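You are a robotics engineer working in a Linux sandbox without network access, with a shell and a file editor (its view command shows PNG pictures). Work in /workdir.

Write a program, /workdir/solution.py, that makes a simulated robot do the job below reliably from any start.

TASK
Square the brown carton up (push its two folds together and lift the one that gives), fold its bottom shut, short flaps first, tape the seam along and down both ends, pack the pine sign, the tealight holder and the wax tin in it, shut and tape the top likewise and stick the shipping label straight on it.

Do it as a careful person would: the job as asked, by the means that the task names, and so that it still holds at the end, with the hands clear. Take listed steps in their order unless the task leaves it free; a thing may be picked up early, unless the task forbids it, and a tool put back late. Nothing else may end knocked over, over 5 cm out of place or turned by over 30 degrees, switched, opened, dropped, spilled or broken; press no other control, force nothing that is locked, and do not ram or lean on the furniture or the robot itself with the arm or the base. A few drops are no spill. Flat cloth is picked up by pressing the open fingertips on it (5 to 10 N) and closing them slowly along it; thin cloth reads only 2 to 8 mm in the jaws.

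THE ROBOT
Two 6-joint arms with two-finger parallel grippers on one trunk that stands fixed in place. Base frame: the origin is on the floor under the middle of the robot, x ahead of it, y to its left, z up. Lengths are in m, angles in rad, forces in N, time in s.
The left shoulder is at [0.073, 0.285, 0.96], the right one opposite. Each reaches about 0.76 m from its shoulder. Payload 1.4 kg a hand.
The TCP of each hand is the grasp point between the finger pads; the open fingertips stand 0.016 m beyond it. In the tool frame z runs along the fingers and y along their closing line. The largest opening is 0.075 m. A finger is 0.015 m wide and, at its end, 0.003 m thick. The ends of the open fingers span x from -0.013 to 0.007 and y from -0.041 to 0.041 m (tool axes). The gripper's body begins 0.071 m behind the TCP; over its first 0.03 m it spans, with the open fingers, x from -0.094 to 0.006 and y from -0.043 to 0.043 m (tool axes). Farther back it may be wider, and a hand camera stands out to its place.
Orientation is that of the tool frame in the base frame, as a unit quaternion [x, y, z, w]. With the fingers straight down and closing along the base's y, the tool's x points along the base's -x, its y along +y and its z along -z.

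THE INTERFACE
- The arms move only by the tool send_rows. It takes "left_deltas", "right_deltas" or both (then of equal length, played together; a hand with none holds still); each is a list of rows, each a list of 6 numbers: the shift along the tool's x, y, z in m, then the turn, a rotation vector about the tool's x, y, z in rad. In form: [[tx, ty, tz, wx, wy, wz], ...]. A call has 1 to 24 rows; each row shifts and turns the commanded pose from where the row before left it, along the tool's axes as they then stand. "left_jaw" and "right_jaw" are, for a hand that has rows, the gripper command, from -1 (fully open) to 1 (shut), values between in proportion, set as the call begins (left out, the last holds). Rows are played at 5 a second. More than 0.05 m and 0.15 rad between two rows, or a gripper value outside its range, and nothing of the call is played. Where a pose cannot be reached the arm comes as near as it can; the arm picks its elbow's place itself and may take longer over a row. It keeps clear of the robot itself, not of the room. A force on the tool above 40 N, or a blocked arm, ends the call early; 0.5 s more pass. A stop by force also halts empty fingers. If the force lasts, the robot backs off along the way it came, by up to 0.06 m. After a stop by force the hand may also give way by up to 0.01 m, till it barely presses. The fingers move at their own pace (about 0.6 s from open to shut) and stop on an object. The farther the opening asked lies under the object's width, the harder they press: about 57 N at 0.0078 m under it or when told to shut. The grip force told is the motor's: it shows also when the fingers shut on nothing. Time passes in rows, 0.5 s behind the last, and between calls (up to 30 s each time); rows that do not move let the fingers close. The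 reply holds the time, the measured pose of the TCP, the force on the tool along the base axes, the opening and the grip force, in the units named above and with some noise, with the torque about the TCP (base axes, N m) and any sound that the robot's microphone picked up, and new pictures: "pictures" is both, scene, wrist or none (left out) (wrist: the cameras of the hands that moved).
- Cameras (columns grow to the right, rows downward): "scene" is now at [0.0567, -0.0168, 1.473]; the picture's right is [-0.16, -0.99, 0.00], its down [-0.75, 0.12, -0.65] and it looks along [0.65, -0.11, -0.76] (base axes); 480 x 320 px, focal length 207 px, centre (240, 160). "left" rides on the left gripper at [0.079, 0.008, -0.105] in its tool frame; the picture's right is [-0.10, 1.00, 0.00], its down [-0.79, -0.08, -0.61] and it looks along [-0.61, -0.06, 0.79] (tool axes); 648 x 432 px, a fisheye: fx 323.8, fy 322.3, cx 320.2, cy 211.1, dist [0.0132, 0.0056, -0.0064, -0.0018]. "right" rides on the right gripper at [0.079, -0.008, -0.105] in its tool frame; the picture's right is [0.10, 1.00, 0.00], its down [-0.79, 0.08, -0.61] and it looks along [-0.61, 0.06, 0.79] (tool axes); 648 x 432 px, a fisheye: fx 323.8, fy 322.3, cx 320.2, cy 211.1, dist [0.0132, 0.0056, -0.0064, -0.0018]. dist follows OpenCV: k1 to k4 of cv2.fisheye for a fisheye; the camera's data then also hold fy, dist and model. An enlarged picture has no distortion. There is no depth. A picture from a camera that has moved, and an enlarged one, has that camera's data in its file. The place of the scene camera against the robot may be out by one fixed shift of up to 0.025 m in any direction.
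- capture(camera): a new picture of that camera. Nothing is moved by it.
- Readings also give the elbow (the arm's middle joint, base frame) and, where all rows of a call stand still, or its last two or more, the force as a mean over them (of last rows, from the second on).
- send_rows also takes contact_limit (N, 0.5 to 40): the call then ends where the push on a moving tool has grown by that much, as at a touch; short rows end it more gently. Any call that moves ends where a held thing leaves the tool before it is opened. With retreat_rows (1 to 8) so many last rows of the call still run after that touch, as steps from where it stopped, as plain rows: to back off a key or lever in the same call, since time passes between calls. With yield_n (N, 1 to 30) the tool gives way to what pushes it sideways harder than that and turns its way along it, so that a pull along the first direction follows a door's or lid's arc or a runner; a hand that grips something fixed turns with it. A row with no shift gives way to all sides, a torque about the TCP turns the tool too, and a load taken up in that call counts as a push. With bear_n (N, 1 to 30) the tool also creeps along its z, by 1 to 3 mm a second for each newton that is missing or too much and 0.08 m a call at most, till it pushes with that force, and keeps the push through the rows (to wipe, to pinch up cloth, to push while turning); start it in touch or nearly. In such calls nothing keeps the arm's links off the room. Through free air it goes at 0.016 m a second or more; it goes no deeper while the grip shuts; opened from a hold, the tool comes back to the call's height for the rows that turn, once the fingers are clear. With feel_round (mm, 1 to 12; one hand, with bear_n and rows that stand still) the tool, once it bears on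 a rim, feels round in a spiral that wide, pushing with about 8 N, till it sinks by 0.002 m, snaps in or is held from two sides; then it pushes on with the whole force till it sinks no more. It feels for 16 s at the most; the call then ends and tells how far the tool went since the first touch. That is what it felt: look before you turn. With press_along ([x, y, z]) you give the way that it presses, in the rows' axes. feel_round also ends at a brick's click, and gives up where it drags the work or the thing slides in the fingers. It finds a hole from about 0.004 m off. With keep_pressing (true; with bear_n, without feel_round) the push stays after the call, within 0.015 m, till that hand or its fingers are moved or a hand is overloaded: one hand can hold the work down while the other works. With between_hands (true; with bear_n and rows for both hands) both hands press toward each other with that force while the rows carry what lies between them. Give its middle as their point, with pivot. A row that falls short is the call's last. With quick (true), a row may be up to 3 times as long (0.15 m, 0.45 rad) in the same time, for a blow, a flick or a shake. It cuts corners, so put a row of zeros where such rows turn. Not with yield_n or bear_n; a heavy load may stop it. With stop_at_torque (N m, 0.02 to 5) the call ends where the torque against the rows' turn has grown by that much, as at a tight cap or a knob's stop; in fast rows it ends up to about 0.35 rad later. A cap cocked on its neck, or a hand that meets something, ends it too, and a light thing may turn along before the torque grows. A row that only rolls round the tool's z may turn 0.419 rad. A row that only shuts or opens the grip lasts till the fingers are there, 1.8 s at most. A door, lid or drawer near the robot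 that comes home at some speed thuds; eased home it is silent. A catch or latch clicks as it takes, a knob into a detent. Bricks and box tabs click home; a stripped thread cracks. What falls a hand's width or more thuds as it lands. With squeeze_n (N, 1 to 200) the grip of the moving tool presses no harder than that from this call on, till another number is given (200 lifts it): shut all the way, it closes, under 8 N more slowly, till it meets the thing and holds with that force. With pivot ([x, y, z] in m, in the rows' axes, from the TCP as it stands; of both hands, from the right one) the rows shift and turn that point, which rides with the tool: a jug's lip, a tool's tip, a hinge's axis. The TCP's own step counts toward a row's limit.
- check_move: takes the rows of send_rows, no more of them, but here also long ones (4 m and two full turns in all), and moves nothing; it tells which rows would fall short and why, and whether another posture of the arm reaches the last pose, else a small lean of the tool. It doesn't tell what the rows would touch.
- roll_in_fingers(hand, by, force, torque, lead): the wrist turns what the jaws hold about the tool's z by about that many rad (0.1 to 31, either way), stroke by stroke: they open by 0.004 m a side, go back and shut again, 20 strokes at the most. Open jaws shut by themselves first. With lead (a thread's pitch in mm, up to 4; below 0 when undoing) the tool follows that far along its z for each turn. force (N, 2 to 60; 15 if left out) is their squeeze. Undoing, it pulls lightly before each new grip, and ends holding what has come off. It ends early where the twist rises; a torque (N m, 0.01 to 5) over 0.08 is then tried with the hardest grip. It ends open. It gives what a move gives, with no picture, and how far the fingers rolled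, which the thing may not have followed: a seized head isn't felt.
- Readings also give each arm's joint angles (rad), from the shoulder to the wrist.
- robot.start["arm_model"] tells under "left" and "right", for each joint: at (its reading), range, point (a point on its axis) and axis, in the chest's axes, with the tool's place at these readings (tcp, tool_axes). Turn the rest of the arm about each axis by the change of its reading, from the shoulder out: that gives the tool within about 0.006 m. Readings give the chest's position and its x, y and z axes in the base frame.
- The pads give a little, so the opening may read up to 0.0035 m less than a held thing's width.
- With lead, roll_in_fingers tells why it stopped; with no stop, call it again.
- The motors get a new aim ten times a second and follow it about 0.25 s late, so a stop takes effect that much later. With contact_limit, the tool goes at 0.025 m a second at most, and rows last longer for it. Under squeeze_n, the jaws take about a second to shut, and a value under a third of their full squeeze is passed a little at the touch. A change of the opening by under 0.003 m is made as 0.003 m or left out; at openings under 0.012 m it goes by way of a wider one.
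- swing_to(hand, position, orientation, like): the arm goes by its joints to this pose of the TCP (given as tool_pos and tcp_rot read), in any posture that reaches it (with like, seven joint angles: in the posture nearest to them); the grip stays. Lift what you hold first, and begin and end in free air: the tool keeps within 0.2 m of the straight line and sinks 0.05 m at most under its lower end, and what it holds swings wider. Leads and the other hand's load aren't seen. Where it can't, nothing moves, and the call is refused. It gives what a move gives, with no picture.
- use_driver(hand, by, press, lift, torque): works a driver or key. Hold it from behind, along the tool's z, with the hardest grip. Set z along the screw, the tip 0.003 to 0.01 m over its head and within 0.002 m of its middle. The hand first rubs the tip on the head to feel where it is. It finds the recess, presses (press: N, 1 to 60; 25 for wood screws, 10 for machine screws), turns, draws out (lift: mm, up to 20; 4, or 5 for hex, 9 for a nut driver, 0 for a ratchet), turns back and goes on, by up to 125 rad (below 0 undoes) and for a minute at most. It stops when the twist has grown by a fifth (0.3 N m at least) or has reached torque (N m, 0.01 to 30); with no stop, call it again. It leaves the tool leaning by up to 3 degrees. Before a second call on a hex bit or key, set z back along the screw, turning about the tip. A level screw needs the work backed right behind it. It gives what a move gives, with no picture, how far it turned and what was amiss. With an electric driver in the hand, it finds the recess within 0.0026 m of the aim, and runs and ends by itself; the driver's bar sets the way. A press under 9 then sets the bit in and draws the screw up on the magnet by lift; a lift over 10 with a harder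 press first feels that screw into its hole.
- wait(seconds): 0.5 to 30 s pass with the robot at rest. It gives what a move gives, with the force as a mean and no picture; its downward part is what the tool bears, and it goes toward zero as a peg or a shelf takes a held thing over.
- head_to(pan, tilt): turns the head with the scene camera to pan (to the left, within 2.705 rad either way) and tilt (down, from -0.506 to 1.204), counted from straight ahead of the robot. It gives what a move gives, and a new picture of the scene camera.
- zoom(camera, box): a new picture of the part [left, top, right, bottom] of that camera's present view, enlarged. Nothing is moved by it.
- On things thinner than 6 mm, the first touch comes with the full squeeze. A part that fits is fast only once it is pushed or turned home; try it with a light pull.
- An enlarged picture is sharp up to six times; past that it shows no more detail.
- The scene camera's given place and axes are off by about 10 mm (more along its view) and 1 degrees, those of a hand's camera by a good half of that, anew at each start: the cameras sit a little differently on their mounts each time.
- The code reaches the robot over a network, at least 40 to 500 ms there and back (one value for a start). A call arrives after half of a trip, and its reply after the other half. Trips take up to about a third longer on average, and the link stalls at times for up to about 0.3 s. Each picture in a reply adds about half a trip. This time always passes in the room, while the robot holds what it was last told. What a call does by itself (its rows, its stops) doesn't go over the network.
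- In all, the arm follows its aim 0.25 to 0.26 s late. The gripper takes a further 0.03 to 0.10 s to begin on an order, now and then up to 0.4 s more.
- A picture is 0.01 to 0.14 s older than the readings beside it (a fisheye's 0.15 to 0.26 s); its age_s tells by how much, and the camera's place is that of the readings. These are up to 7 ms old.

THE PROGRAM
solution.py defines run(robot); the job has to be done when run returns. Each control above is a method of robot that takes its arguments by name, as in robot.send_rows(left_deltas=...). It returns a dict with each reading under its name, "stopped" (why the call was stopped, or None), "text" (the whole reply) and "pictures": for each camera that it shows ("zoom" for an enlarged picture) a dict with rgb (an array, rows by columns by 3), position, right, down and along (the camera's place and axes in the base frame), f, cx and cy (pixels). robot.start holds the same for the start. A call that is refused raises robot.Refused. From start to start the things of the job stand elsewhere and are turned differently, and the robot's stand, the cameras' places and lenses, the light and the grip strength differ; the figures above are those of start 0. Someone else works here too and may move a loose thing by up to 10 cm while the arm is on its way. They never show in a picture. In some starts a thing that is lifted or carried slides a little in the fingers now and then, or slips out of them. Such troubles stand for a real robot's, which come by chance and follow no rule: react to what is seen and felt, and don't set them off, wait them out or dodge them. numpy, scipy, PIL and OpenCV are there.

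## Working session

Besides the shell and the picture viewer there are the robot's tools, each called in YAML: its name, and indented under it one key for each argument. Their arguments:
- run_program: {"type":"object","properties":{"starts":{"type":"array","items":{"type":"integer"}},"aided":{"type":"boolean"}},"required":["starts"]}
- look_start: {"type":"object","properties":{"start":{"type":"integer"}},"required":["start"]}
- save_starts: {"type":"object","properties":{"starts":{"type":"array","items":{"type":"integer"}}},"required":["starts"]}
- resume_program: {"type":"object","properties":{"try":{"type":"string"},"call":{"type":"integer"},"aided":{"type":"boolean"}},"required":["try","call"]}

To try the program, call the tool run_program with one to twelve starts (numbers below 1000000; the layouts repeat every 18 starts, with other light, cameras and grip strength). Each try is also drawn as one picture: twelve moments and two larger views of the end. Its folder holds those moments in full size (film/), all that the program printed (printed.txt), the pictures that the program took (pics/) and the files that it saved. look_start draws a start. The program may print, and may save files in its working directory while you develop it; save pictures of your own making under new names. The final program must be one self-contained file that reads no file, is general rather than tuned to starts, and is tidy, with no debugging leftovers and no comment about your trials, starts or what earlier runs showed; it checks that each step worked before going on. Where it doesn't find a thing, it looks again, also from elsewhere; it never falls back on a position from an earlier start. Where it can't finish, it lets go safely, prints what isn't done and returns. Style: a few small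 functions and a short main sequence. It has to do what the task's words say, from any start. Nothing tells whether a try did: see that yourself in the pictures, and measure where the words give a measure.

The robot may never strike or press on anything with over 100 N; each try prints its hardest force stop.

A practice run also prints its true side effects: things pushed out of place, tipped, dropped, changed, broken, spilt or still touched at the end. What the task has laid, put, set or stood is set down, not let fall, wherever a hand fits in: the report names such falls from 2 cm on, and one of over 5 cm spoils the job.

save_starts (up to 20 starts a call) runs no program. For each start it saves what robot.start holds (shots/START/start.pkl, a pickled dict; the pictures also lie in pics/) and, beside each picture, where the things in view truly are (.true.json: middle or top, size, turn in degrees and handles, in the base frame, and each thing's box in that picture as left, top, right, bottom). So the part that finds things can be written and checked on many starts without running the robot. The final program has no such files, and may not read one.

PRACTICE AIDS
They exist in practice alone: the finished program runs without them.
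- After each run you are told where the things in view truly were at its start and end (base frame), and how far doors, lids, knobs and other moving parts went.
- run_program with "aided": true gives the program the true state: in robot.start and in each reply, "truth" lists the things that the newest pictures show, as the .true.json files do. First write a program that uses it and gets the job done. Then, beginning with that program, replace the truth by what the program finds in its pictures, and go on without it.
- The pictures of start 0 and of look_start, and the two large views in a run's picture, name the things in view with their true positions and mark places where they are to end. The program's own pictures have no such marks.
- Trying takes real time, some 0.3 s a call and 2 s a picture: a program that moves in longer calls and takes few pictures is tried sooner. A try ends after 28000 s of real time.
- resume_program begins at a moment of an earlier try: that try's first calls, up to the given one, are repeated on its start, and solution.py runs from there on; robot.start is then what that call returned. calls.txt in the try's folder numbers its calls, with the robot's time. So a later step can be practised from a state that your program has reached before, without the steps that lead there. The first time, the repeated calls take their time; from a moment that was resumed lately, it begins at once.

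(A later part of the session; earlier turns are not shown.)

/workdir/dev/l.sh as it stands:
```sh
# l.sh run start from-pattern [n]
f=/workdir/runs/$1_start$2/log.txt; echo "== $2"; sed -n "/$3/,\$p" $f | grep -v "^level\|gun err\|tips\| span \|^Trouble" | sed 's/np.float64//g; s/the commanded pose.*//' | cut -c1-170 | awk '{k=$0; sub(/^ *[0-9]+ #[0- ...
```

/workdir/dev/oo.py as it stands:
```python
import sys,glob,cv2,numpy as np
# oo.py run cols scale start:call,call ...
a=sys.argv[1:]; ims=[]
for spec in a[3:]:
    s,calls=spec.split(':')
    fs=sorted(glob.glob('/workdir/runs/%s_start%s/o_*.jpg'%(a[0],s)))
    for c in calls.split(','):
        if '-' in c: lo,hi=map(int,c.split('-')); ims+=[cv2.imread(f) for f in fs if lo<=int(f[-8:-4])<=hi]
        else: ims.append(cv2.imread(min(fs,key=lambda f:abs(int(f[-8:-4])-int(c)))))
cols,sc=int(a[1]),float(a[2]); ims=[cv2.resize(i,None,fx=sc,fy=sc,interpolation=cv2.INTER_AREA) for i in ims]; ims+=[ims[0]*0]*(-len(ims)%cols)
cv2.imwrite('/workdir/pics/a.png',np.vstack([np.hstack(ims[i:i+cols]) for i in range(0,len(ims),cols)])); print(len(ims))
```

run_program:
  starts: [0,3,4,9,10,14,16,7]
  aided: true

```text
start 0: the program ran to its end; ended at 469 s after 259 calls; force stops 0; side effects: order carton left is still touched; picture: runs/150_start0/film.png
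truly, at the start (base frame, m): pine sign middle [0.582, -0.487, 0.764], turned -94.0 degrees; brown carton inside top [0.386, -0.092, 0.818], turned -93.0 degrees; tealight holder middle [0.458, -0.525, 0.775], turned -100.0 degrees; wax tin middle [0.468, -0.427, 0.769], turned -96.0 degrees; shipping label middle [0.628, 0.351, 0.83], turned -87.0 degrees; brown carton left bottom flap middle [0.347, -0.06, 0.748], turned to 0.0 degrees (shut 90.0, open 0.0); brown carton front bottom flap middle [0.341, -0.09, 0.742], turned to 0.0 degrees (shut 90.0, open 0.0); brown carton left wall middle [0.432, -0.064, 0.748], turned to 2.0 degrees (shut 90.0, open 0.0); brown carton back bottom flap middle [0.334, -0.239, 0.751], turned to 0.0 degrees (shut 90.0, open 0.0); brown carton left top flap middle [0.516, -0.068, 0.748], turned to 0.0 degrees (shut 90.0, open 0.0); brown carton right bottom flap middle [0.337, -0.27, 0.744], turned to -0.0 degrees (shut 90.0, open 0.0); brown carton front top flap middle [0.519, -0.098, 0.742], turned to 0.0 degrees (shut 90.0, open 0.0); brown carton back wall middle [0.423, -0.244, 0.751], turned to 178.0 degrees (shut 90.0, open 0.0); red work board middle [0.513, -0.48, 0.747], turned -96.0 degrees; brown carton back top flap middle [0.512, -0.248, 0.751], turned to 0.0 degrees (shut 90.0, open 0.0); red tape gun middle [0.562, 0.208, 0.784], turned 3.0 degrees
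truly, at the end (base frame, m): brown carton middle [0.282, -0.061, 0.869], turned 36.0 degrees; pine sign middle [0.582, -0.487, 0.764], turned -94.0 degrees; brown carton inside top [0.225, 0.003, 0.894], turned 36.0 degrees; tealight holder middle [0.458, -0.525, 0.775], turned -100.0 degrees; wax tin middle [0.468, -0.427, 0.769], turned -96.0 degrees; shipping label middle [0.628, 0.351, 0.83], turned -87.0 degrees; red tape gun middle [0.459, 0.393, 0.784], turned -79.0 degrees; red work board middle [0.513, -0.48, 0.747], turned -96.0 degrees; brown carton back bottom flap middle [0.216, 0.099, 0.936], turned to -17.9 degrees (shut 90.0, open 0.0); brown carton front bottom flap middle [0.253, -0.067, 0.952], turned to -10.3 degrees (shut 90.0, open 0.0); brown carton back wall middle [0.255, 0.09, 0.858], turned to 113.9 degrees (shut 90.0, open 0.0); brown carton right bottom flap middle [0.317, 0.073, 0.974], turned to 4.2 degrees (shut 90.0, open 0.0)
truly, parts that move: brown carton left bottom flap turns from 90 (shut) to 0 (open) degrees: 0 at the start, -44.9 to 32.8 on the way, 2.1 at the end; brown carton front bottom flap turns from 90 (shut) to 0 (open) degrees: 0 at the start, -26.4 to 6.1 on the way, -10.3 at the end; brown carton left wall turns from 90 (shut) to 0 (open) degrees: 2 at the start, 2 to 135 on the way, 66.1 at the end; brown carton back bottom flap turns from 90 (shut) to 0 (open) degrees: 0 at the start, -22.7 to 3.9 on the way, -17.9 at the end; brown carton left top flap turns from 90 (shut) to 0 (open) degrees: 0 at the start, -1.4 to 0.1 on the way, -0.8 at the end; brown carton right bottom flap turns from 90 (shut) to 0 (open) degrees: -0 at the start, -43.4 to 29 on the way, 4.2 at the end; brown carton front top flap turns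 from 90 (shut) to 0 (open) degrees: 0 at the start, -3.7 to 5 on the way, 0.8 at the end; brown carton back wall turns from 90 (shut) to 0 (open) degrees: 178 at the start, 45 to 178 on the way, 113.9 at the end
#171 T turn_to>stand_up>approach>carton_place>carton>find_carton: the carton is not found
#248 T fold_short_flaps>ease_bottom>ease_short_flaps>approach>carton_place>carton>find_carton: the carton is not found
#257 T take_stock>find_carton: the carton is not found
FAILED step 5 #258

start 3: the program ran to its end; ended at 1147 s after 598 calls; force stops 0; side effects: none; picture: runs/150_start3/film.png
truly, at the start (base frame, m): pine sign middle [0.529, -0.335, 0.764], turned -68.0 degrees; brown carton inside top [0.348, 0.069, 0.818], turned -96.0 degrees; tealight holder middle [0.433, -0.423, 0.775], turned -74.0 degrees; wax tin middle [0.399, -0.331, 0.769], turned -70.0 degrees; shipping label middle [0.569, 0.495, 0.83], turned -93.0 degrees; brown carton back bottom flap middle [0.289, -0.076, 0.751], turned to 0.0 degrees (shut 90.0, open 0.0); brown carton left bottom flap middle [0.311, 0.103, 0.748], turned to 0.0 degrees (shut 90.0, open 0.0); brown carton front bottom flap middle [0.304, 0.074, 0.742], turned to 0.0 degrees (shut 90.0, open 0.0); brown carton back wall middle [0.378, -0.084, 0.751], turned to 178.0 degrees (shut 90.0, open 0.0); brown carton left wall middle [0.396, 0.095, 0.748], turned to 2.0 degrees (shut 90.0, open 0.0); brown carton back top flap middle [0.466, -0.093, 0.751], turned to 0.0 degrees (shut 90.0, open 0.0); brown carton left top flap middle [0.48, 0.086, 0.748], turned to 0.0 degrees (shut 90.0, open 0.0); brown carton front top flap middle [0.481, 0.056, 0.742], turned to 0.0 degrees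 (shut 90.0, open 0.0); red work board middle [0.463, -0.359, 0.747], turned -70.0 degrees; carton leaflet middle [0.689, 0.014, 0.873], turned -91.0 degrees; red tape gun middle [0.491, 0.358, 0.784], turned -3.0 degrees
truly, at the end (base frame, m): brown carton middle [0.437, -0.155, 0.792], turned -71.0 degrees; shipping label middle [0.332, -0.197, 0.845], turned -161.0 degrees; brown carton right top flap middle [0.386, -0.245, 0.836], turned to 94.7 degrees (shut 90.0, open 0.0); brown carton right wall middle [0.398, -0.281, 0.792], turned to 89.4 degrees (shut 90.0, open 0.0); brown carton back top flap middle [0.328, -0.193, 0.843], turned to 90.3 degrees (shut 90.0, open 0.0); brown carton back wall middle [0.291, -0.205, 0.792], turned to 90.6 degrees (shut 90.0, open 0.0); red work board middle [0.466, -0.365, 0.747], turned -71.0 degrees; black work board middle [0.5, 0.426, 0.747], turned -93.0 degrees; red tape gun middle [0.49, 0.36, 0.784], turned -2.0 degrees; brown carton front top flap middle [0.4, -0.167, 0.843], turned to 90.1 degrees (shut 90.0, open 0.0); brown carton left top flap middle [0.342, -0.115, 0.839], turned to 90.1 degrees (shut 90.0, open 0.0)
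truly, parts that move: brown carton back bottom flap turns from 90 (shut) to 0 (open) degrees: 0 at the start, -6.9 to 90.7 on the way, 90 at the end; brown carton left bottom flap turns from 90 (shut) to 0 (open) degrees: 0 at the start, -44.4 to 172 on the way, 89.7 at the end; brown carton front bottom flap turns from 90 (shut) to 0 (open) degrees: 0 at the start, 0 to 90.6 on the way, 90 at the end; brown carton back wall turns from 90 (shut) to 0 (open) degrees: 178 at the start, 45 to 178 on the way, 90.6 at the end; brown carton left wall turns from 90 (shut) to 0 (open) degrees: 2 at the start, 2 to 135 on the way, 89.4 at the end; brown carton back top flap turns from 90 (shut) to 0 (open) degrees: 0 at the start, -2.3 to 90.7 on the way, 90.3 at the end; brown carton left top flap turns from 90 (shut) to 0 (open) degrees: 0 at the start, -69.6 to 163.6 on the way, 90.1 at the end; brown carton front top flap turns from 90 (shut) to 0 (open) degrees: 0 at the start, -4.2 to 90.7 on the way, 90.1 at the end
DONE to step 15 #597

start 4: the program ran to its end; ended at 631 s after 309 calls; force stops 0; side effects: tape gun is still touched; order carton back bottom is still touched; picture: runs/150_start4/film.png
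truly, at the start (base frame, m): pine sign middle [0.517, -0.491, 0.764], turned -33.0 degrees; brown carton inside top [0.453, -0.12, 0.818], turned -94.0 degrees; tealight holder middle [0.49, -0.618, 0.775], turned -39.0 degrees; wax tin middle [0.409, -0.562, 0.769], turned -35.0 degrees; shipping label middle [0.588, 0.34, 0.83], turned -95.0 degrees; brown carton left bottom flap middle [0.415, -0.087, 0.748], turned to 0.0 degrees (shut 90.0, open 0.0); brown carton front bottom flap middle [0.409, -0.117, 0.742], turned to 0.0 degrees (shut 90.0, open 0.0); brown carton left wall middle [0.499, -0.093, 0.748], turned to 2.0 degrees (shut 90.0, open 0.0); brown carton back bottom flap middle [0.399, -0.266, 0.751], turned to 0.0 degrees (shut 90.0, open 0.0); red work board middle [0.477, -0.548, 0.747], turned -35.0 degrees; brown carton right bottom flap middle [0.4, -0.297, 0.744], turned to -0.0 degrees (shut 90.0, open 0.0); brown carton left top flap middle [0.584, -0.099, 0.748], turned to 0.0 degrees (shut 90.0, open 0.0); brown carton back wall middle [0.487, -0.272, 0.751], turned to 178.0 degrees (shut 90.0, open 0.0); red tape gun middle [0.504, 0.207, 0.784], turned -5.0 degrees; black work board middle [0.516, 0.274, 0.747], turned -95.0 degrees
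truly, at the end (base frame, m): brown carton middle [0.371, 0.017, 0.867], turned -119.0 degrees; pine sign middle [0.517, -0.491, 0.764], turned -33.0 degrees; brown carton inside top [0.438, -0.02, 0.911], turned -119.0 degrees; wax tin middle [0.409, -0.562, 0.769], turned -35.0 degrees; shipping label middle [0.588, 0.34, 0.83], turned -95.0 degrees; brown carton back bottom flap middle [0.469, -0.045, 0.917], turned to 90.3 degrees (shut 90.0, open 0.0); brown carton right bottom flap middle [0.404, -0.084, 0.907], turned to 99.0 degrees (shut 90.0, open 0.0); red tape gun middle [0.394, -0.083, 1.125], turned -112.0 degrees; brown carton back wall middle [0.502, -0.064, 0.866], turned to 92.6 degrees (shut 90.0, open 0.0); brown carton front bottom flap middle [0.405, -0.001, 0.917], turned to 90.2 degrees (shut 90.0, open 0.0); brown carton right wall middle [0.384, -0.116, 0.866], turned to 87.4 degrees (shut 90.0, open 0.0); brown carton left bottom flap middle [0.469, 0.038, 0.908], turned to 97.4 degrees (shut 90.0, open 0.0); brown carton back top flap middle [0.501, -0.064, 0.778], turned to 0.4 degrees (shut 90.0, open 0.0); brown carton left wall middle [0.489, 0.07, 0.866], turned to 87.4 degrees (shut 90.0, open 0.0); brown carton right top flap middle [0.384, -0.116, 0.781], turned to 0.0 degrees (shut 90.0, open 0.0); brown carton front top flap middle [0.372, 0.017, 0.778], turned to 0.6 degrees (shut 90.0, open 0.0)
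truly, parts that move: brown carton left bottom flap turns from 90 (shut) to 0 (open) degrees: 0 at the start, -43.9 to 172 on the way, 97.4 at the end; brown carton front bottom flap turns from 90 (shut) to 0 (open) degrees: 0 at the start, -1.5 to 90.5 on the way, 90.2 at the end; brown carton left wall turns from 90 (shut) to 0 (open) degrees: 2 at the start, 2 to 135 on the way, 87.4 at the end; brown carton back bottom flap turns from 90 (shut) to 0 (open) degrees: 0 at the start, -13.3 to 90.6 on the way, 90.3 at the end; brown carton right bottom flap turns from 90 (shut) to 0 (open) degrees: -0 at the start, -44 to 172 on the way, 99 at the end; brown carton left top flap turns from 90 (shut) to 0 (open) degrees: 0 at the start, 0 to 0 on the way, 0 at the end; brown carton back wall turns from 90 (shut) to 0 (open) degrees: 178 at the start, 45 to 178 on the way, 92.6 at the end; brown carton front top flap turns from 90 (shut) to 0 (open) degrees: 0 at the start, -3 to 2.3 on the way, 0.6 at the end
#272 T seal>sight_gun>held_gun>held_gun: the tape gun is not seen in the hand
#307 T seal>sight_gun>held_gun>held_gun: the tape gun is not seen in the hand
FAILED step 6 #308

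start 9: the program ran to its end; ended at 1170 s after 593 calls; force stops 0; side effects: none; picture: runs/150_start9/film.png
truly, at the start (base frame, m): pine sign middle [0.41, -0.355, 0.764], turned 16.0 degrees; brown carton inside top [0.332, -0.01, 0.818], turned -88.0 degrees; tealight holder middle [0.489, -0.459, 0.775], turned 10.0 degrees; wax tin middle [0.394, -0.484, 0.769], turned 14.0 degrees; shipping label middle [0.566, 0.392, 0.83], turned -89.0 degrees; brown carton left bottom flap middle [0.29, 0.019, 0.748], turned to 0.0 degrees (shut 90.0, open 0.0); brown carton back bottom flap middle [0.293, -0.161, 0.751], turned to 0.0 degrees (shut 90.0, open 0.0); brown carton back wall middle [0.381, -0.158, 0.751], turned to 178.0 degrees (shut 90.0, open 0.0); brown carton front bottom flap middle [0.288, -0.012, 0.742], turned to 0.0 degrees (shut 90.0, open 0.0); brown carton left wall middle [0.375, 0.022, 0.748], turned to 2.0 degrees (shut 90.0, open 0.0); brown carton back top flap middle [0.47, -0.155, 0.751], turned to 0.0 degrees (shut 90.0, open 0.0); brown carton left top flap middle [0.46, 0.024, 0.748], turned to 0.0 degrees (shut 90.0, open 0.0); brown carton front top flap middle [0.465, -0.006, 0.742], turned to 0.0 degrees (shut 90.0, open 0.0); red work board middle [0.428, -0.423, 0.747], turned 14.0 degrees; red tape gun middle [0.496, 0.252, 0.784], turned 1.0 degrees; carton leaflet middle [0.68, -0.112, 0.873], turned -88.0 degrees
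truly, at the end (base frame, m): brown carton middle [0.387, -0.194, 0.792], turned -92.0 degrees; shipping label middle [0.282, -0.208, 0.845], turned 179.0 degrees; brown carton right wall middle [0.307, -0.302, 0.792], turned to 87.5 degrees (shut 90.0, open 0.0); brown carton right top flap middle [0.306, -0.264, 0.835], turned to 96.4 degrees (shut 90.0, open 0.0); red work board middle [0.428, -0.424, 0.747], turned 14.0 degrees; brown carton back top flap middle [0.271, -0.197, 0.843], turned to 90.5 degrees (shut 90.0, open 0.0); brown carton back wall middle [0.233, -0.195, 0.792], turned to 92.5 degrees (shut 90.0, open 0.0); brown carton front top flap middle [0.349, -0.193, 0.843], turned to 90.1 degrees (shut 90.0, open 0.0); brown carton left top flap middle [0.314, -0.126, 0.837], turned to 92.6 degrees (shut 90.0, open 0.0); black work board middle [0.504, 0.32, 0.747], turned -89.0 degrees; red tape gun middle [0.498, 0.256, 0.784], turned 0.0 degrees; label feeder middle [0.594, 0.392, 0.792], turned -89.0 degrees
truly, parts that move: brown carton left bottom flap turns from 90 (shut) to 0 (open) degrees: 0 at the start, -44.1 to 172 on the way, 89.7 at the end; brown carton back bottom flap turns from 90 (shut) to 0 (open) degrees: 0 at the start, -6.4 to 90.4 on the way, 90 at the end; brown carton back wall turns from 90 (shut) to 0 (open) degrees: 178 at the start, 45 to 178 on the way, 92.5 at the end; brown carton front bottom flap turns from 90 (shut) to 0 (open) degrees: 0 at the start, -1.5 to 90.4 on the way, 90 at the end; brown carton left wall turns from 90 (shut) to 0 (open) degrees: 2 at the start, 2 to 135 on the way, 87.5 at the end; brown carton back top flap turns from 90 (shut) to 0 (open) degrees: 0 at the start, -1.7 to 90.5 on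 the way, 90.5 at the end; brown carton left top flap turns from 90 (shut) to 0 (open) degrees: 0 at the start, -69.6 to 172 on the way, 92.6 at the end; brown carton front top flap turns from 90 (shut) to 0 (open) degrees: 0 at the start, -2.6 to 90.4 on the way, 90.1 at the end
DONE to step 15 #592

start 10: the program ran to its end; ended at 940 s after 542 calls; force stops 0; side effects: none; picture: runs/150_start10/film.png
truly, at the start (base frame, m): pine sign middle [0.325, -0.369, 0.764], turned 123.0 degrees; brown carton inside top [0.357, 0.189, 0.818], turned -96.0 degrees; tealight holder middle [0.402, -0.265, 0.775], turned 117.0 degrees; wax tin middle [0.452, -0.349, 0.769], turned 121.0 degrees; shipping label middle [0.493, 0.548, 0.83], turned -93.0 degrees; brown carton left bottom flap middle [0.32, 0.223, 0.748], turned to 0.0 degrees (shut 90.0, open 0.0); brown carton left wall middle [0.405, 0.214, 0.748], turned to 2.0 degrees (shut 90.0, open 0.0); brown carton front bottom flap middle [0.313, 0.194, 0.742], turned to 0.0 degrees (shut 90.0, open 0.0); brown carton left top flap middle [0.489, 0.205, 0.748], turned to 0.0 degrees (shut 90.0, open 0.0); red tape gun middle [0.414, 0.412, 0.784], turned -3.0 degrees; brown carton front top flap middle [0.49, 0.175, 0.742], turned to 0.0 degrees (shut 90.0, open 0.0); brown carton back bottom flap middle [0.297, 0.045, 0.751], turned to 0.0 degrees (shut 90.0, open 0.0); brown carton back wall middle [0.386, 0.035, 0.751], turned to 178.0 degrees (shut 90.0, open 0.0); brown carton back top flap middle [0.474, 0.026, 0.751], turned to 0.0 degrees (shut 90.0, open 0.0); black work board middle [0.424, 0.48, 0.747], turned -93.0 degrees; carton leaflet middle [0.643, 0.098, 0.873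], turned -90.0 degrees
truly, at the end (base frame, m): brown carton middle [0.462, -0.063, 0.792], turned -92.0 degrees; pine sign middle [0.321, -0.384, 0.764], turned 118.0 degrees; tealight holder middle [0.503, -0.241, 0.768], turned 123.0 degrees; wax tin middle [0.449, -0.373, 0.769], turned 117.0 degrees; red tape gun middle [0.357, 0.518, 0.784], turned -70.0 degrees; black work board middle [0.424, 0.48, 0.747], turned -93.0 degrees; red work board middle [0.384, -0.353, 0.747], turned 116.0 degrees; brown carton right top flap middle [0.382, -0.186, 0.874], turned to -25.2 degrees (shut 90.0, open 0.0); brown carton right wall middle [0.381, -0.17, 0.793], turned to 87.6 degrees (shut 90.0, open 0.0)
truly, parts that move: brown carton left bottom flap turns from 90 (shut) to 0 (open) degrees: 0 at the start, -43.8 to 172 on the way, 90 at the end; brown carton left wall turns from 90 (shut) to 0 (open) degrees: 2 at the start, 2 to 135 on the way, 87.6 at the end; brown carton front bottom flap turns from 90 (shut) to 0 (open) degrees: 0 at the start, -1.5 to 90.5 on the way, 90.2 at the end; brown carton left top flap turns from 90 (shut) to 0 (open) degrees: 0 at the start, -69.8 to 1.5 on the way, -26.1 at the end; brown carton front top flap turns from 90 (shut) to 0 (open) degrees: 0 at the start, -1.9 to 3.4 on the way, -1.3 at the end; brown carton back bottom flap turns from 90 (shut) to 0 (open) degrees: 0 at the start, -5.3 to 90.4 on the way, 89.9 at the end; brown carton back wall turns from 90 (shut) to 0 (open) degrees: 178 at the start, 45 to 178 on the way, 92.4 at the end; brown carton back top flap turns from 90 (shut) to 0 (open) degrees: 0 at the start, 0 to 1.3 on the way, 1.1 at the end
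#110 T move_gun>put_gun>set_down>travel>play: the arm was stopped: stopped in row 7 (left hand): the held thing left the tool; the commanded pose is now the
#292 T square_up: the carton is not square
#513 T open_up>good: the tealight holder is not found
#540 T open_up>good: the tealight holder is not found
FAILED step 8 #541

start 14: the program ran to its end; ended at 659 s after 336 calls; force stops 0; side effects: none; picture: runs/150_start14/film.png
truly, at the start (base frame, m): pine sign middle [0.267, -0.421, 0.764], turned 57.0 degrees; brown carton inside top [0.285, -0.005, 0.818], turned -90.0 degrees; tealight holder middle [0.394, -0.45, 0.775], turned 51.0 degrees; wax tin middle [0.337, -0.53, 0.769], turned 55.0 degrees; shipping label middle [0.405, 0.357, 0.83], turned -90.0 degrees; brown carton left bottom flap middle [0.245, 0.025, 0.748], turned to 0.0 degrees (shut 90.0, open 0.0); brown carton left wall middle [0.33, 0.025, 0.748], turned to 2.0 degrees (shut 90.0, open 0.0); brown carton front bottom flap middle [0.241, -0.005, 0.742], turned to 0.0 degrees (shut 90.0, open 0.0); brown carton left top flap middle [0.415, 0.025, 0.748], turned to 0.0 degrees (shut 90.0, open 0.0); brown carton front top flap middle [0.419, -0.005, 0.742], turned to 0.0 degrees (shut 90.0, open 0.0); brown carton right bottom flap middle [0.245, -0.185, 0.744], turned to -0.0 degrees (shut 90.0, open 0.0); brown carton back bottom flap middle [0.241, -0.155, 0.751], turned to 0.0 degrees (shut 90.0, open 0.0); red tape gun middle [0.333, 0.217, 0.784], turned 0.0 degrees; brown carton back wall middle [0.33, -0.155, 0.751], turned to 178.0 degrees (shut 90.0, open 0.0); red work board middle [0.324, -0.462, 0.747], turned 55.0 degrees; brown carton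 back top flap middle [0.419, -0.155, 0.751], turned to 0.0 degrees (shut 90.0, open 0.0)
truly, at the end (base frame, m): brown carton middle [0.417, -0.011, 0.895], turned -72.0 degrees; pine sign middle [0.267, -0.421, 0.764], turned 57.0 degrees; brown carton inside top [0.459, 0.003, 0.819], turned -72.0 degrees; tealight holder middle [0.394, -0.45, 0.775], turned 51.0 degrees; wax tin middle [0.337, -0.53, 0.769], turned 55.0 degrees; shipping label middle [0.405, 0.357, 0.83], turned -90.0 degrees; red work board middle [0.324, -0.462, 0.747], turned 55.0 degrees; red tape gun middle [0.292, 0.324, 0.784], turned -79.0 degrees; label feeder middle [0.431, 0.357, 0.792], turned -90.0 degrees; black work board middle [0.34, 0.285, 0.747], turned -90.0 degrees; brown carton right top flap middle [0.371, -0.142, 0.819], turned to 0.3 degrees (shut 90.0, open 0.0)
truly, parts that move: brown carton left bottom flap turns from 90 (shut) to 0 (open) degrees: 0 at the start, -44.1 to 171.1 on the way, 90.6 at the end; brown carton left wall turns from 90 (shut) to 0 (open) degrees: 2 at the start, 2 to 135 on the way, 87.4 at the end; brown carton front bottom flap turns from 90 (shut) to 0 (open) degrees: 0 at the start, -1.3 to 90.4 on the way, 90.3 at the end; brown carton left top flap turns from 90 (shut) to 0 (open) degrees: 0 at the start, 0 to 1.7 on the way, 1.3 at the end; brown carton front top flap turns from 90 (shut) to 0 (open) degrees: 0 at the start, -0.5 to 3.1 on the way, -0.4 at the end; brown carton right bottom flap turns from 90 (shut) to 0 (open) degrees: -0 at the start, -43.8 to 172 on the way, 95.7 at the end; brown carton back bottom flap turns from 90 (shut) to 0 (open) degrees: 0 at the start, -5.2 to 90.5 on the way, 90.1 at the end; brown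 carton back wall turns from 90 (shut) to 0 (open) degrees: 178 at the start, 45 to 178 on the way, 92.6 at the end
#325 T turn_to>lay_down>slide>carton>find_carton: the carton is not found
#334 T take_stock>find_carton: the carton is not found
FAILED step 7 #335

start 16: the program ran to its end; ended at 580 s after 314 calls; force stops 0; side effects: tape gun is still touched; order carton back bottom is still touched; order carton front bottom is still touched; picture: runs/150_start16/film.png
truly, at the start (base frame, m): pine sign middle [0.4, -0.382, 0.764], turned 99.0 degrees; brown carton inside top [0.244, 0.075, 0.818], turned -77.0 degrees; tealight holder middle [0.512, -0.317, 0.775], turned 93.0 degrees; wax tin middle [0.525, -0.415, 0.769], turned 97.0 degrees; shipping label middle [0.441, 0.447, 0.83], turned -85.0 degrees; brown carton left wall middle [0.28, 0.115, 0.748], turned to 2.0 degrees (shut 90.0, open 0.0); brown carton left top flap middle [0.363, 0.134, 0.748], turned to 0.0 degrees (shut 90.0, open 0.0); brown carton front top flap middle [0.374, 0.106, 0.742], turned to 0.0 degrees (shut 90.0, open 0.0); brown carton left bottom flap middle [0.197, 0.095, 0.748], turned to 0.0 degrees (shut 90.0, open 0.0); brown carton front bottom flap middle [0.201, 0.065, 0.742], turned to 0.0 degrees (shut 90.0, open 0.0); brown carton back wall middle [0.322, -0.06, 0.751], turned to 178.0 degrees (shut 90.0, open 0.0); brown carton back top flap middle [0.408, -0.04, 0.751], turned to 0.0 degrees (shut 90.0, open 0.0); brown carton back bottom flap middle [0.235, -0.081, 0.751], turned to 0.0 degrees (shut 90.0, open 0.0); red tape gun middle [0.382, 0.302, 0.784], turned 5.0 degrees; carton leaflet middle [0.578, -0.021, 0.873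], turned -90.0 degrees; black work board middle [0.382, 0.37, 0.747], turned -85.0 degrees
truly, at the end (base frame, m): brown carton middle [0.273, 0.066, 0.866], turned -119.0 degrees; pine sign middle [0.4, -0.382, 0.764], turned 99.0 degrees; brown carton inside top [0.34, 0.028, 0.911], turned -119.0 degrees; tealight holder middle [0.512, -0.317, 0.775], turned 93.0 degrees; wax tin middle [0.525, -0.415, 0.769], turned 97.0 degrees; shipping label middle [0.441, 0.447, 0.83], turned -85.0 degrees; brown carton right bottom flap middle [0.306, -0.035, 0.907], turned to 99.5 degrees (shut 90.0, open 0.0); red tape gun middle [0.351, 0.067, 1.124], turned -114.0 degrees; brown carton right wall middle [0.287, -0.067, 0.866], turned to 88.0 degrees (shut 90.0, open 0.0); brown carton front bottom flap middle [0.306, 0.047, 0.917], turned to 90.4 degrees (shut 90.0, open 0.0); brown carton back bottom flap middle [0.371, 0.005, 0.917], turned to 90.7 degrees (shut 90.0, open 0.0); brown carton back wall middle [0.405, -0.014, 0.866], turned to 92.0 degrees (shut 90.0, open 0.0); brown carton right top flap middle [0.287, -0.067, 0.781], turned to 0.1 degrees (shut 90.0, open 0.0); brown carton left bottom flap middle [0.371, 0.086, 0.911], turned to 93.6 degrees (shut 90.0, open 0.0); brown carton front top flap middle [0.273, 0.066, 0.778], turned to -0.4 degrees (shut 90.0, open 0.0); brown carton back top flap middle [0.403, -0.013, 0.778], turned to 2.8 degrees (shut 90.0, open 0.0)
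truly, parts that move: brown carton left wall turns from 90 (shut) to 0 (open) degrees: 2 at the start, 2 to 135 on the way, 87.6 at the end; brown carton left top flap turns from 90 (shut) to 0 (open) degrees: 0 at the start, 0 to 0 on the way, 0 at the end; brown carton front top flap turns from 90 (shut) to 0 (open) degrees: 0 at the start, -0.4 to 1.4 on the way, -0.4 at the end; brown carton left bottom flap turns from 90 (shut) to 0 (open) degrees: 0 at the start, -43.7 to 172 on the way, 93.6 at the end; brown carton front bottom flap turns from 90 (shut) to 0 (open) degrees: 0 at the start, 0 to 90.4 on the way, 90.4 at the end; brown carton back wall turns from 90 (shut) to 0 (open) degrees: 178 at the start, 45 to 178 on the way, 92 at the end; brown carton back top flap turns from 90 (shut) to 0 (open) degrees: 0 at the start, -0.7 to 2.8 on the way, 2.8 at the end; brown carton back bottom flap turns from 90 (shut) to 0 (open) degrees: 0 at the start, -4.5 to 90.7 on the way, 90.7 at the end
#272 T seal>sight_gun>held_gun>held_gun: the tape gun is not seen in the hand
#312 T seal>sight_gun>held_gun>held_gun: the tape gun is not seen in the hand
FAILED step 6 #313

start 7: the program ran to its end; ended at 457 s after 263 calls; force stops 0; side effects: order carton back bottom is still touched; order carton front bottom is still touched; picture: runs/150_start7/film.png
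truly, at the start (base frame, m): pine sign middle [0.495, -0.566, 0.764], turned 175.0 degrees; brown carton inside top [0.409, -0.025, 0.818], turned -86.0 degrees; tealight holder middle [0.461, -0.44, 0.775], turned 169.0 degrees; wax tin middle [0.558, -0.453, 0.769], turned 173.0 degrees; shipping label middle [0.563, 0.333, 0.83], turned -93.0 degrees; brown carton left bottom flap middle [0.367, 0.003, 0.748], turned to 0.0 degrees (shut 90.0, open 0.0); brown carton front bottom flap middle [0.365, -0.028, 0.742], turned to 0.0 degrees (shut 90.0, open 0.0); brown carton left wall middle [0.452, 0.008, 0.748], turned to 2.0 degrees (shut 90.0, open 0.0); red tape gun middle [0.484, 0.197, 0.784], turned -3.0 degrees; brown carton back bottom flap middle [0.375, -0.177, 0.751], turned to 0.0 degrees (shut 90.0, open 0.0); brown carton left top flap middle [0.537, 0.014, 0.748], turned to 0.0 degrees (shut 90.0, open 0.0); brown carton front top flap middle [0.543, -0.016, 0.742], turned to 0.0 degrees (shut 90.0, open 0.0); brown carton right bottom flap middle [0.381, -0.207, 0.744], turned to -0.0 degrees (shut 90.0, open 0.0); brown carton back wall middle [0.464, -0.171, 0.751], turned to 178.0 degrees (shut 90.0, open 0.0); black work board middle [0.494, 0.264, 0.747], turned -93.0 degrees; red work board middle [0.504, -0.496, 0.747], turned 173.0 degrees
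truly, at the end (base frame, m): brown carton middle [0.323, 0.019, 0.866], turned -125.0 degrees; pine sign middle [0.495, -0.566, 0.764], turned 175.0 degrees; brown carton inside top [0.386, -0.025, 0.911], turned -125.0 degrees; shipping label middle [0.563, 0.333, 0.83], turned -93.0 degrees; brown carton right bottom flap middle [0.346, -0.085, 0.912], turned to 91.2 degrees (shut 90.0, open 0.0); brown carton right wall middle [0.322, -0.115, 0.866], turned to 87.5 degrees (shut 90.0, open 0.0); brown carton back bottom flap middle [0.414, -0.053, 0.917], turned to 90.4 degrees (shut 90.0, open 0.0); brown carton front bottom flap middle [0.344, 0.004, 0.945], turned to 42.4 degrees (shut 90.0, open 0.0); brown carton back wall middle [0.445, -0.075, 0.866], turned to 92.5 degrees (shut 90.0, open 0.0); brown carton right top flap middle [0.322, -0.115, 0.781], turned to 0.0 degrees (shut 90.0, open 0.0); brown carton left bottom flap middle [0.422, 0.029, 0.913], turned to 90.3 degrees (shut 90.0, open 0.0); brown carton back top flap middle [0.444, -0.074, 0.778], turned to 1.8 degrees (shut 90.0, open 0.0); brown carton front top flap middle [0.323, 0.019, 0.778], turned to -0.2 degrees (shut 90.0, open 0.0); brown carton left wall middle [0.445, 0.059, 0.866], turned to 87.5 degrees (shut 90.0, open 0.0); brown carton left top flap middle [0.445, 0.059, 0.781], turned to 0.0 degrees (shut 90.0, open 0.0); red tape gun middle [0.398, 0.355, 0.784], turned -80.0 degrees
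truly, parts that move: brown carton left bottom flap turns from 90 (shut) to 0 (open) degrees: 0 at the start, -44.6 to 163.7 on the way, 90.3 at the end; brown carton front bottom flap turns from 90 (shut) to 0 (open) degrees: 0 at the start, 0 to 90.3 on the way, 42.4 at the end; brown carton left wall turns from 90 (shut) to 0 (open) degrees: 2 at the start, 2 to 135 on the way, 87.5 at the end; brown carton back bottom flap turns from 90 (shut) to 0 (open) degrees: 0 at the start, -11.5 to 90.4 on the way, 90.4 at the end; brown carton left top flap turns from 90 (shut) to 0 (open) degrees: 0 at the start, 0 to 0 on the way, 0 at the end; brown carton front top flap turns from 90 (shut) to 0 (open) degrees: 0 at the start, -0.2 to 2.6 on the way, -0.2 at the end; brown carton right bottom flap turns from 90 (shut) to 0 (open) degrees: -0 at the start, -43.3 to 171 on the way, 91.2 at the end; brown carton back wall turns from 90 (shut) to 0 (open) degrees: 178 at the start, 45 to 178 on the way, 92.5 at the end
#238 T seal>shut_long_flaps: the long flaps are not shut
#261 T seal>shut_long_flaps: the long flaps are not shut
FAILED step 6 #262
```

View /workdir/runs/150_start3/film.png

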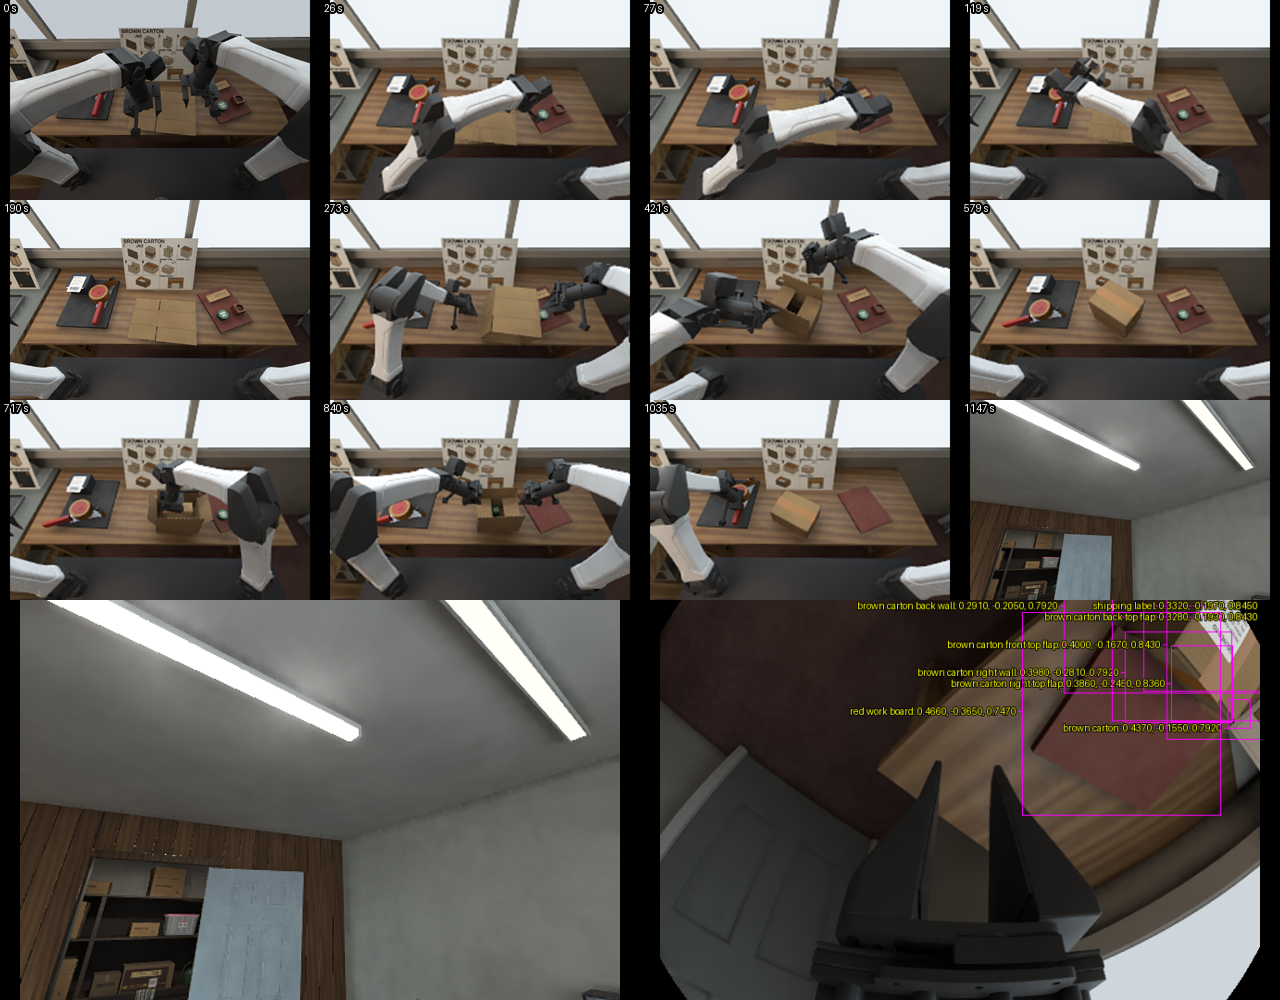

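```bash
cd /workdir; cat runs/150_start3/printed.txt | tail -5; sh dev/l.sh 150 3 "STEP 12" 90; ls runs/150_start3 runs/150_start3/film | head -30
```

```text
DONE to step 15 #597
== 3
 813 #418 STEP 12 folding the short top flaps
 813 #419 BOX 3 (0.382 -0.083) y-0 a90[  5  -3 -24 -28] ?
 840 #433 BOX 3 (0.390 -0.084) y3 a90[ 3  0 90 97]
 840 #433 STEP 13 shutting and taping the top
 840 #434 > shut_long_flaps
 840 #435 BOX 3 (0.391 -0.084) y3 a90[  3   0  89 102] TRUE 3 (0.391 -0.080) y3 a89[ 1 -1 89 95]
 840 #435 > tow
 840 #436 BOX 3 (0.391 -0.084) y3 a90[  3   0  89 102] TRUE 3 (0.391 -0.080) y3 a89[ 1 -1 89 95]
 846 #438 BOX 3 (0.390 -0.084) y3 a90[  3   0  89 102] TRUE 3 (0.391 -0.080) y3 a89[ 1 -1 89 95]
 853 #442 BOX 3 (0.384 0.025) y-25 a90[  3   0  89 102] TRUE 3 (0.385 0.028) y-26 a89[ 1  2 89 95]
 856 #445 BOX 3 (0.384 0.025) y-26 a90[ 3  4 91 92]
 856 #445 > crease_long_flaps
 873 #456 BOX 3 (0.388 0.020) y-28 a90[51 47 91 89]
 890 #465 BOX 3 (0.388 0.019) y-28 a90[87 91 90 90]
 890 #465 > pick_gun
 908 #476 held gun off [ 8. -1.  1.] [-0. -1.  3.] true [6. 4. 5.]
 908 #476 > tack
     #478 heard: rip
     #479 heard: rip
     #480 heard: snap
 920 #482 BOX 3 (0.394 0.026) y-28 a90[87 91 90 90]
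 920 #483 BOX 3 (0.394 0.026) y-28 a90[90 90 90 90]
 933 #488 held gun off [-1. -1.  0.] [-0.  0. -1.] true [-1.  4.  3.]
 933 #488 > run_strip
     #491 heard: rip
     #492 heard: rip
     #493 heard: rip
     #496 heard: rip
     #497 heard: rip
     #498 heard: rip
     #499 heard: rip
     #504 heard: rip
     #506 heard: rip
     #507 heard: rip
     #508 heard: snap, rip, snap, rip, snap, rip, snap
STRIP True
1015 #525 STEP 14 putting the tape gun back
1015 #526 > pick_gun
1042 #540 STEP 15 sticking the label on
1042 #542 > shift
{'left': (38, 58, -90), 'right': (38, 85, 90)} [0.012, 0.012]
1057 #551 BOX 3 (0.378 0.033) y-9 a90[90 90 90 90]
1061 #552 > peel_label
label [ 0.571  0.495 -2.718]
label [ 0.571  0.494 -2.808]
label [ 0.571  0.494 -2.883]
1074 #561 > lay_label
held label [  0.348   0.06  -98.965   0.944  -0.434  36.12   14.455] {'name': 'shipping label', 'centre': [0.343, 0.023, 0.899], 'size': [0.076, 0.114, 0.0], 'yaw': 171.0
1081 #566 off [ 0.005  0.001 -0.018] askew -0.2
1086 #568 > rub_label
1118 #582 BOX 3 (0.371 0.011) y-1 a90[90 90 90 90] TRUE 3 (0.368 -0.057) y-3 a90[90 90 90 95] Q 0.77 0.04 0.39
1118 #583 BOX 3 (0.369 -0.060) y-3 a90[90 90 90 90]
1127 #588 BOX 3 (0.361 -0.072) y7 a90[90 90 90 90] TRUE 3 (0.370 -0.143) y7 a89[90 90 90 95] Q 0.79 0.03 0.43
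1127 #589 BOX 3 (0.370 -0.145) y7 a90[90 90 90 90]
1144 #596 BOX 3 (0.364 -0.183) y19 a90[90 90 90 90]
stuck [-4. -8.] 0.1 {'name': 'shipping label', 'centre': [0.332, -0.197, 0.845], 'size': [0.076, 0.114, 0.0], 'yaw': -161.0, 'tilt': 0, 'foot_top_z': [0.845, 0.846]}
DONE to step 15 #597
runs/150_start3:
calls.txt
data.pkl
film
film.png
log.txt
o_0008.jpg
o_0009.jpg
o_0013.jpg
o_0014.jpg
o_0103.jpg
o_0104.jpg
o_0105.jpg
o_0106.jpg
o_0107.jpg
o_0108.jpg
o_0109.jpg
o_0111.jpg
o_0122.jpg
o_0123.jpg
o_0124.jpg
o_0126.jpg
o_0135.jpg
o_0139.jpg
o_0143.jpg
o_0144.jpg
o_0146.jpg
o_0152.jpg
o_0153.jpg
o_0154.jpg
```

```bash
cd /workdir; sh dev/l.sh 150 4 "STEP 6" 40; sh dev/l.sh 150 16 "STEP 6" 40; python3 dev/oo.py 150 4 0.75 4:268-272,307 16:268-272,312
```

```text
== 4
 450 #214 STEP 6 shutting and taping the bottom
 450 #215 BOX 1 (0.469 -0.026) y-2 a90[ 0 -3 96 98] TRUE 1 (0.469 -0.019) y-2 a90[ -1  -4  98 100]
 450 #215 > shut_long_flaps
 450 #216 BOX 1 (0.469 -0.026) y-2 a90[ 0 -3 96 98] TRUE 1 (0.469 -0.019) y-2 a90[ -1  -4  98 100]
 450 #216 > tow
 450 #217 BOX 1 (0.469 -0.026) y-2 a90[ 0 -3 96 98] TRUE 1 (0.469 -0.019) y-2 a90[ -1  -4  98 100]
 468 #225 BOX 1 (0.430 -0.023) y-26 a90[ 0 -3 96 98]
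 472 #228 BOX 1 (0.427 -0.025) y-26 a90[-1 -3 97 95] TRUE 1 (0.426 -0.018) y-26 a90[-1 -5 98 99]
 472 #228 > crease_long_flaps
 472 #229 BOX 1 (0.427 -0.025) y-26 a90[-1 -3 97 95] TRUE 1 (0.426 -0.018) y-26 a90[-1 -5 98 99]
 491 #239 BOX 1 (0.431 -0.035) y-30 a87[52 51 96 92] TRUE 1 (0.429 -0.027) y-30 a87[48 49 98 99]
 511 #249 BOX 1 (0.433 -0.035) y-29 a87[87 91 90 90] TRUE 1 (0.431 -0.028) y-29 a87[90 90 97 99]
 511 #249 > pick_gun
 525 #257 BOX 1 (0.434 -0.036) y-29 a87[87 91 90 90] TRUE 1 (0.432 -0.028) y-29 a87[90 90 97 99]
 533 #260 held gun off [ 0. -1. -3.] [ 0. -1.  1.] true [-3.  6. -3.]
 533 #260 > tack
     #262 heard: rip
     #263 heard: rip
     #264 heard: snap
 546 #266 BOX 1 (0.440 -0.032) y-29 a87[87 91 90 90] TRUE 1 (0.438 -0.024) y-29 a87[90 90 97 99]
 546 #267 BOX 1 (0.441 -0.030) y-30 a90[90 90 90 90] TRUE 1 (0.438 -0.024) y-29 a87[90 90 97 99]
#272 T seal>sight_gun>held_gun>held_gun: the tape gun is not seen in the hand
 560 #273 > let_go
 596 #292 > pick_gun
 609 #300 BOX 1 (0.440 -0.028) y-29 a90[90 90 90 90] TRUE 1 (0.436 -0.024) y-29 a87[90 90 97 90]
 616 #303 held gun off [-0. -1. -3.] [ 1. -1. -0.] true [-3.  7. -2.]
#307 T seal>sight_gun>held_gun>held_gun: the tape gun is not seen in the hand
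FAILED step 6 #308
== 16
 425 #224 STEP 6 shutting and taping the bottom
 425 #225 BOX 1 (0.328 0.043) y-2 a90[ 0 -3 96 92] Q 0.95 0.15 0.87
 425 #226 > shut_long_flaps
 425 #227 BOX 1 (0.328 0.043) y-2 a90[-1 -3 96 93] Q 0.95 0.15 0.87
 425 #228 > tow
 425 #229 BOX 1 (0.328 0.043) y-2 a90[-1 -3 96 93] Q 0.95 0.15 0.88
 443 #232 BOX 1 (0.328 0.043) y-2 a90[-1 -3 96 93] Q 0.99 0.15 0.90
 451 #237 BOX 1 (0.339 0.032) y-27 a90[-1 -3 96 93] Q 0.97 0.14 0.88
 456 #241 BOX 1 (0.337 0.034) y-26 a91[-1  3 97 89]
 456 #241 > crease_long_flaps
 474 #252 BOX 1 (0.334 0.024) y-29 a87[48 47 95 90]
 491 #261 BOX 1 (0.333 0.025) y-30 a88[87 92 90 90]
 491 #261 > pick_gun
#272 T seal>sight_gun>held_gun>held_gun: the tape gun is not seen in the hand
 510 #273 > let_go
 539 #289 BOX 1 (0.335 0.026) y-30 a87[53 53 91 90] ?
 539 #291 BOX 1 (0.335 0.026) y-30 a87[55 53 94 89] ?
 539 #291 > shut_long_flaps
 558 #301 BOX 1 (0.338 0.023) y-29 a88[86 91 90 90] TRUE 1 (0.337 0.026) y-29 a88[90 91 94 98]
 558 #301 > pick_gun
 570 #309 BOX 1 (0.340 0.023) y-29 a88[87 91 90 90] TRUE 1 (0.338 0.026) y-29 a88[90 91 94 99]
#312 T seal>sight_gun>held_gun>held_gun: the tape gun is not seen in the hand
FAILED step 6 #313
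8
```

View /workdir/pics/a.png

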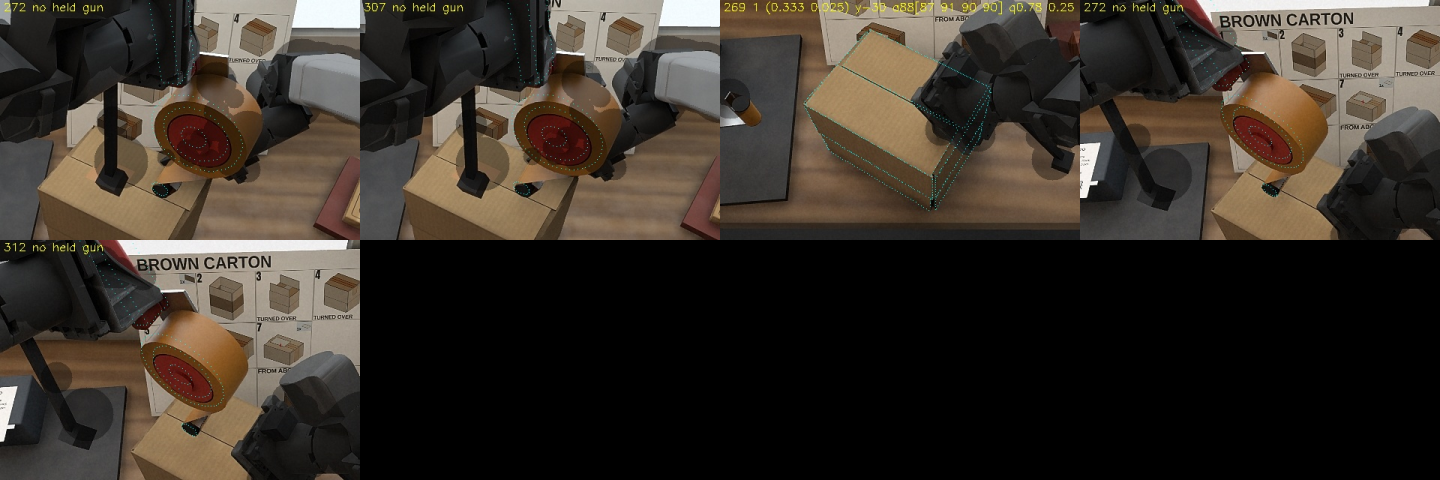

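```bash
cd /workdir; cat dev/off.py; cat > /tmp/t1.py <<'E'
exec(open('/workdir/dev/off.py').read())
E
echo
```

```text
# offline helpers: exec(open('dev/off.py').read())
import glob,pickle,sys
exec(''.join(open(f).read() for f in sorted(glob.glob('/workdir/src/[a-y]*.py'))+['/workdir/dev/aid.py']).replace('  # DEV ','; '))
def records(run):
    f=open(glob.glob('/workdir/runs/%s*/data.pkl'%run)[0],'rb'); whole=None
    while True:
        try: d=pickle.load(f)
        except EOFError: return
        if d['whole'] is not None: whole=View(d['whole'],d['mount'])
        whole.remount(d['mount']); d['pic']['rgb']=cv2.imdecode(d['pic']['rgb'],1); d['w']=whole
        d['view']=lambda d=d:View(d['pic'],d['mount'],d['w'],d['hidden']); d['th']={t['name']:t for t in d['truth'] or []}
        yield d
def drawn(v,text,*shapes):
    im=(v.picture['rgb']*(0.65+0.35*v.open)[...,None]).astype(np.uint8)
    for s in shapes:
        for u in v.project(Sketch(s,v.eye,0.005).points): cv2.circle(im,tuple(int(k) for k in np.round(u)),0,(0,255,255),-1)
    cv2.putText(im,text,(4,14),0,0.5,(255,255,0),1); return im[...,::-1]
def sheet(ims,cols=3,sc=1.0):
    ims=[cv2.resize(i,None,fx=sc,fy=sc,interpolation=cv2.INTER_AREA) for i in ims]; ims+=[ims[0]*0]*(-len(ims)%cols)
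    cv2.imwrite('/workdir/pics/a.png',np.vstack([np.hstack(ims[i:i+cols]) for i in range(0,len(ims),cols)]))
LOUD[0]=True; print=builtins.print
```

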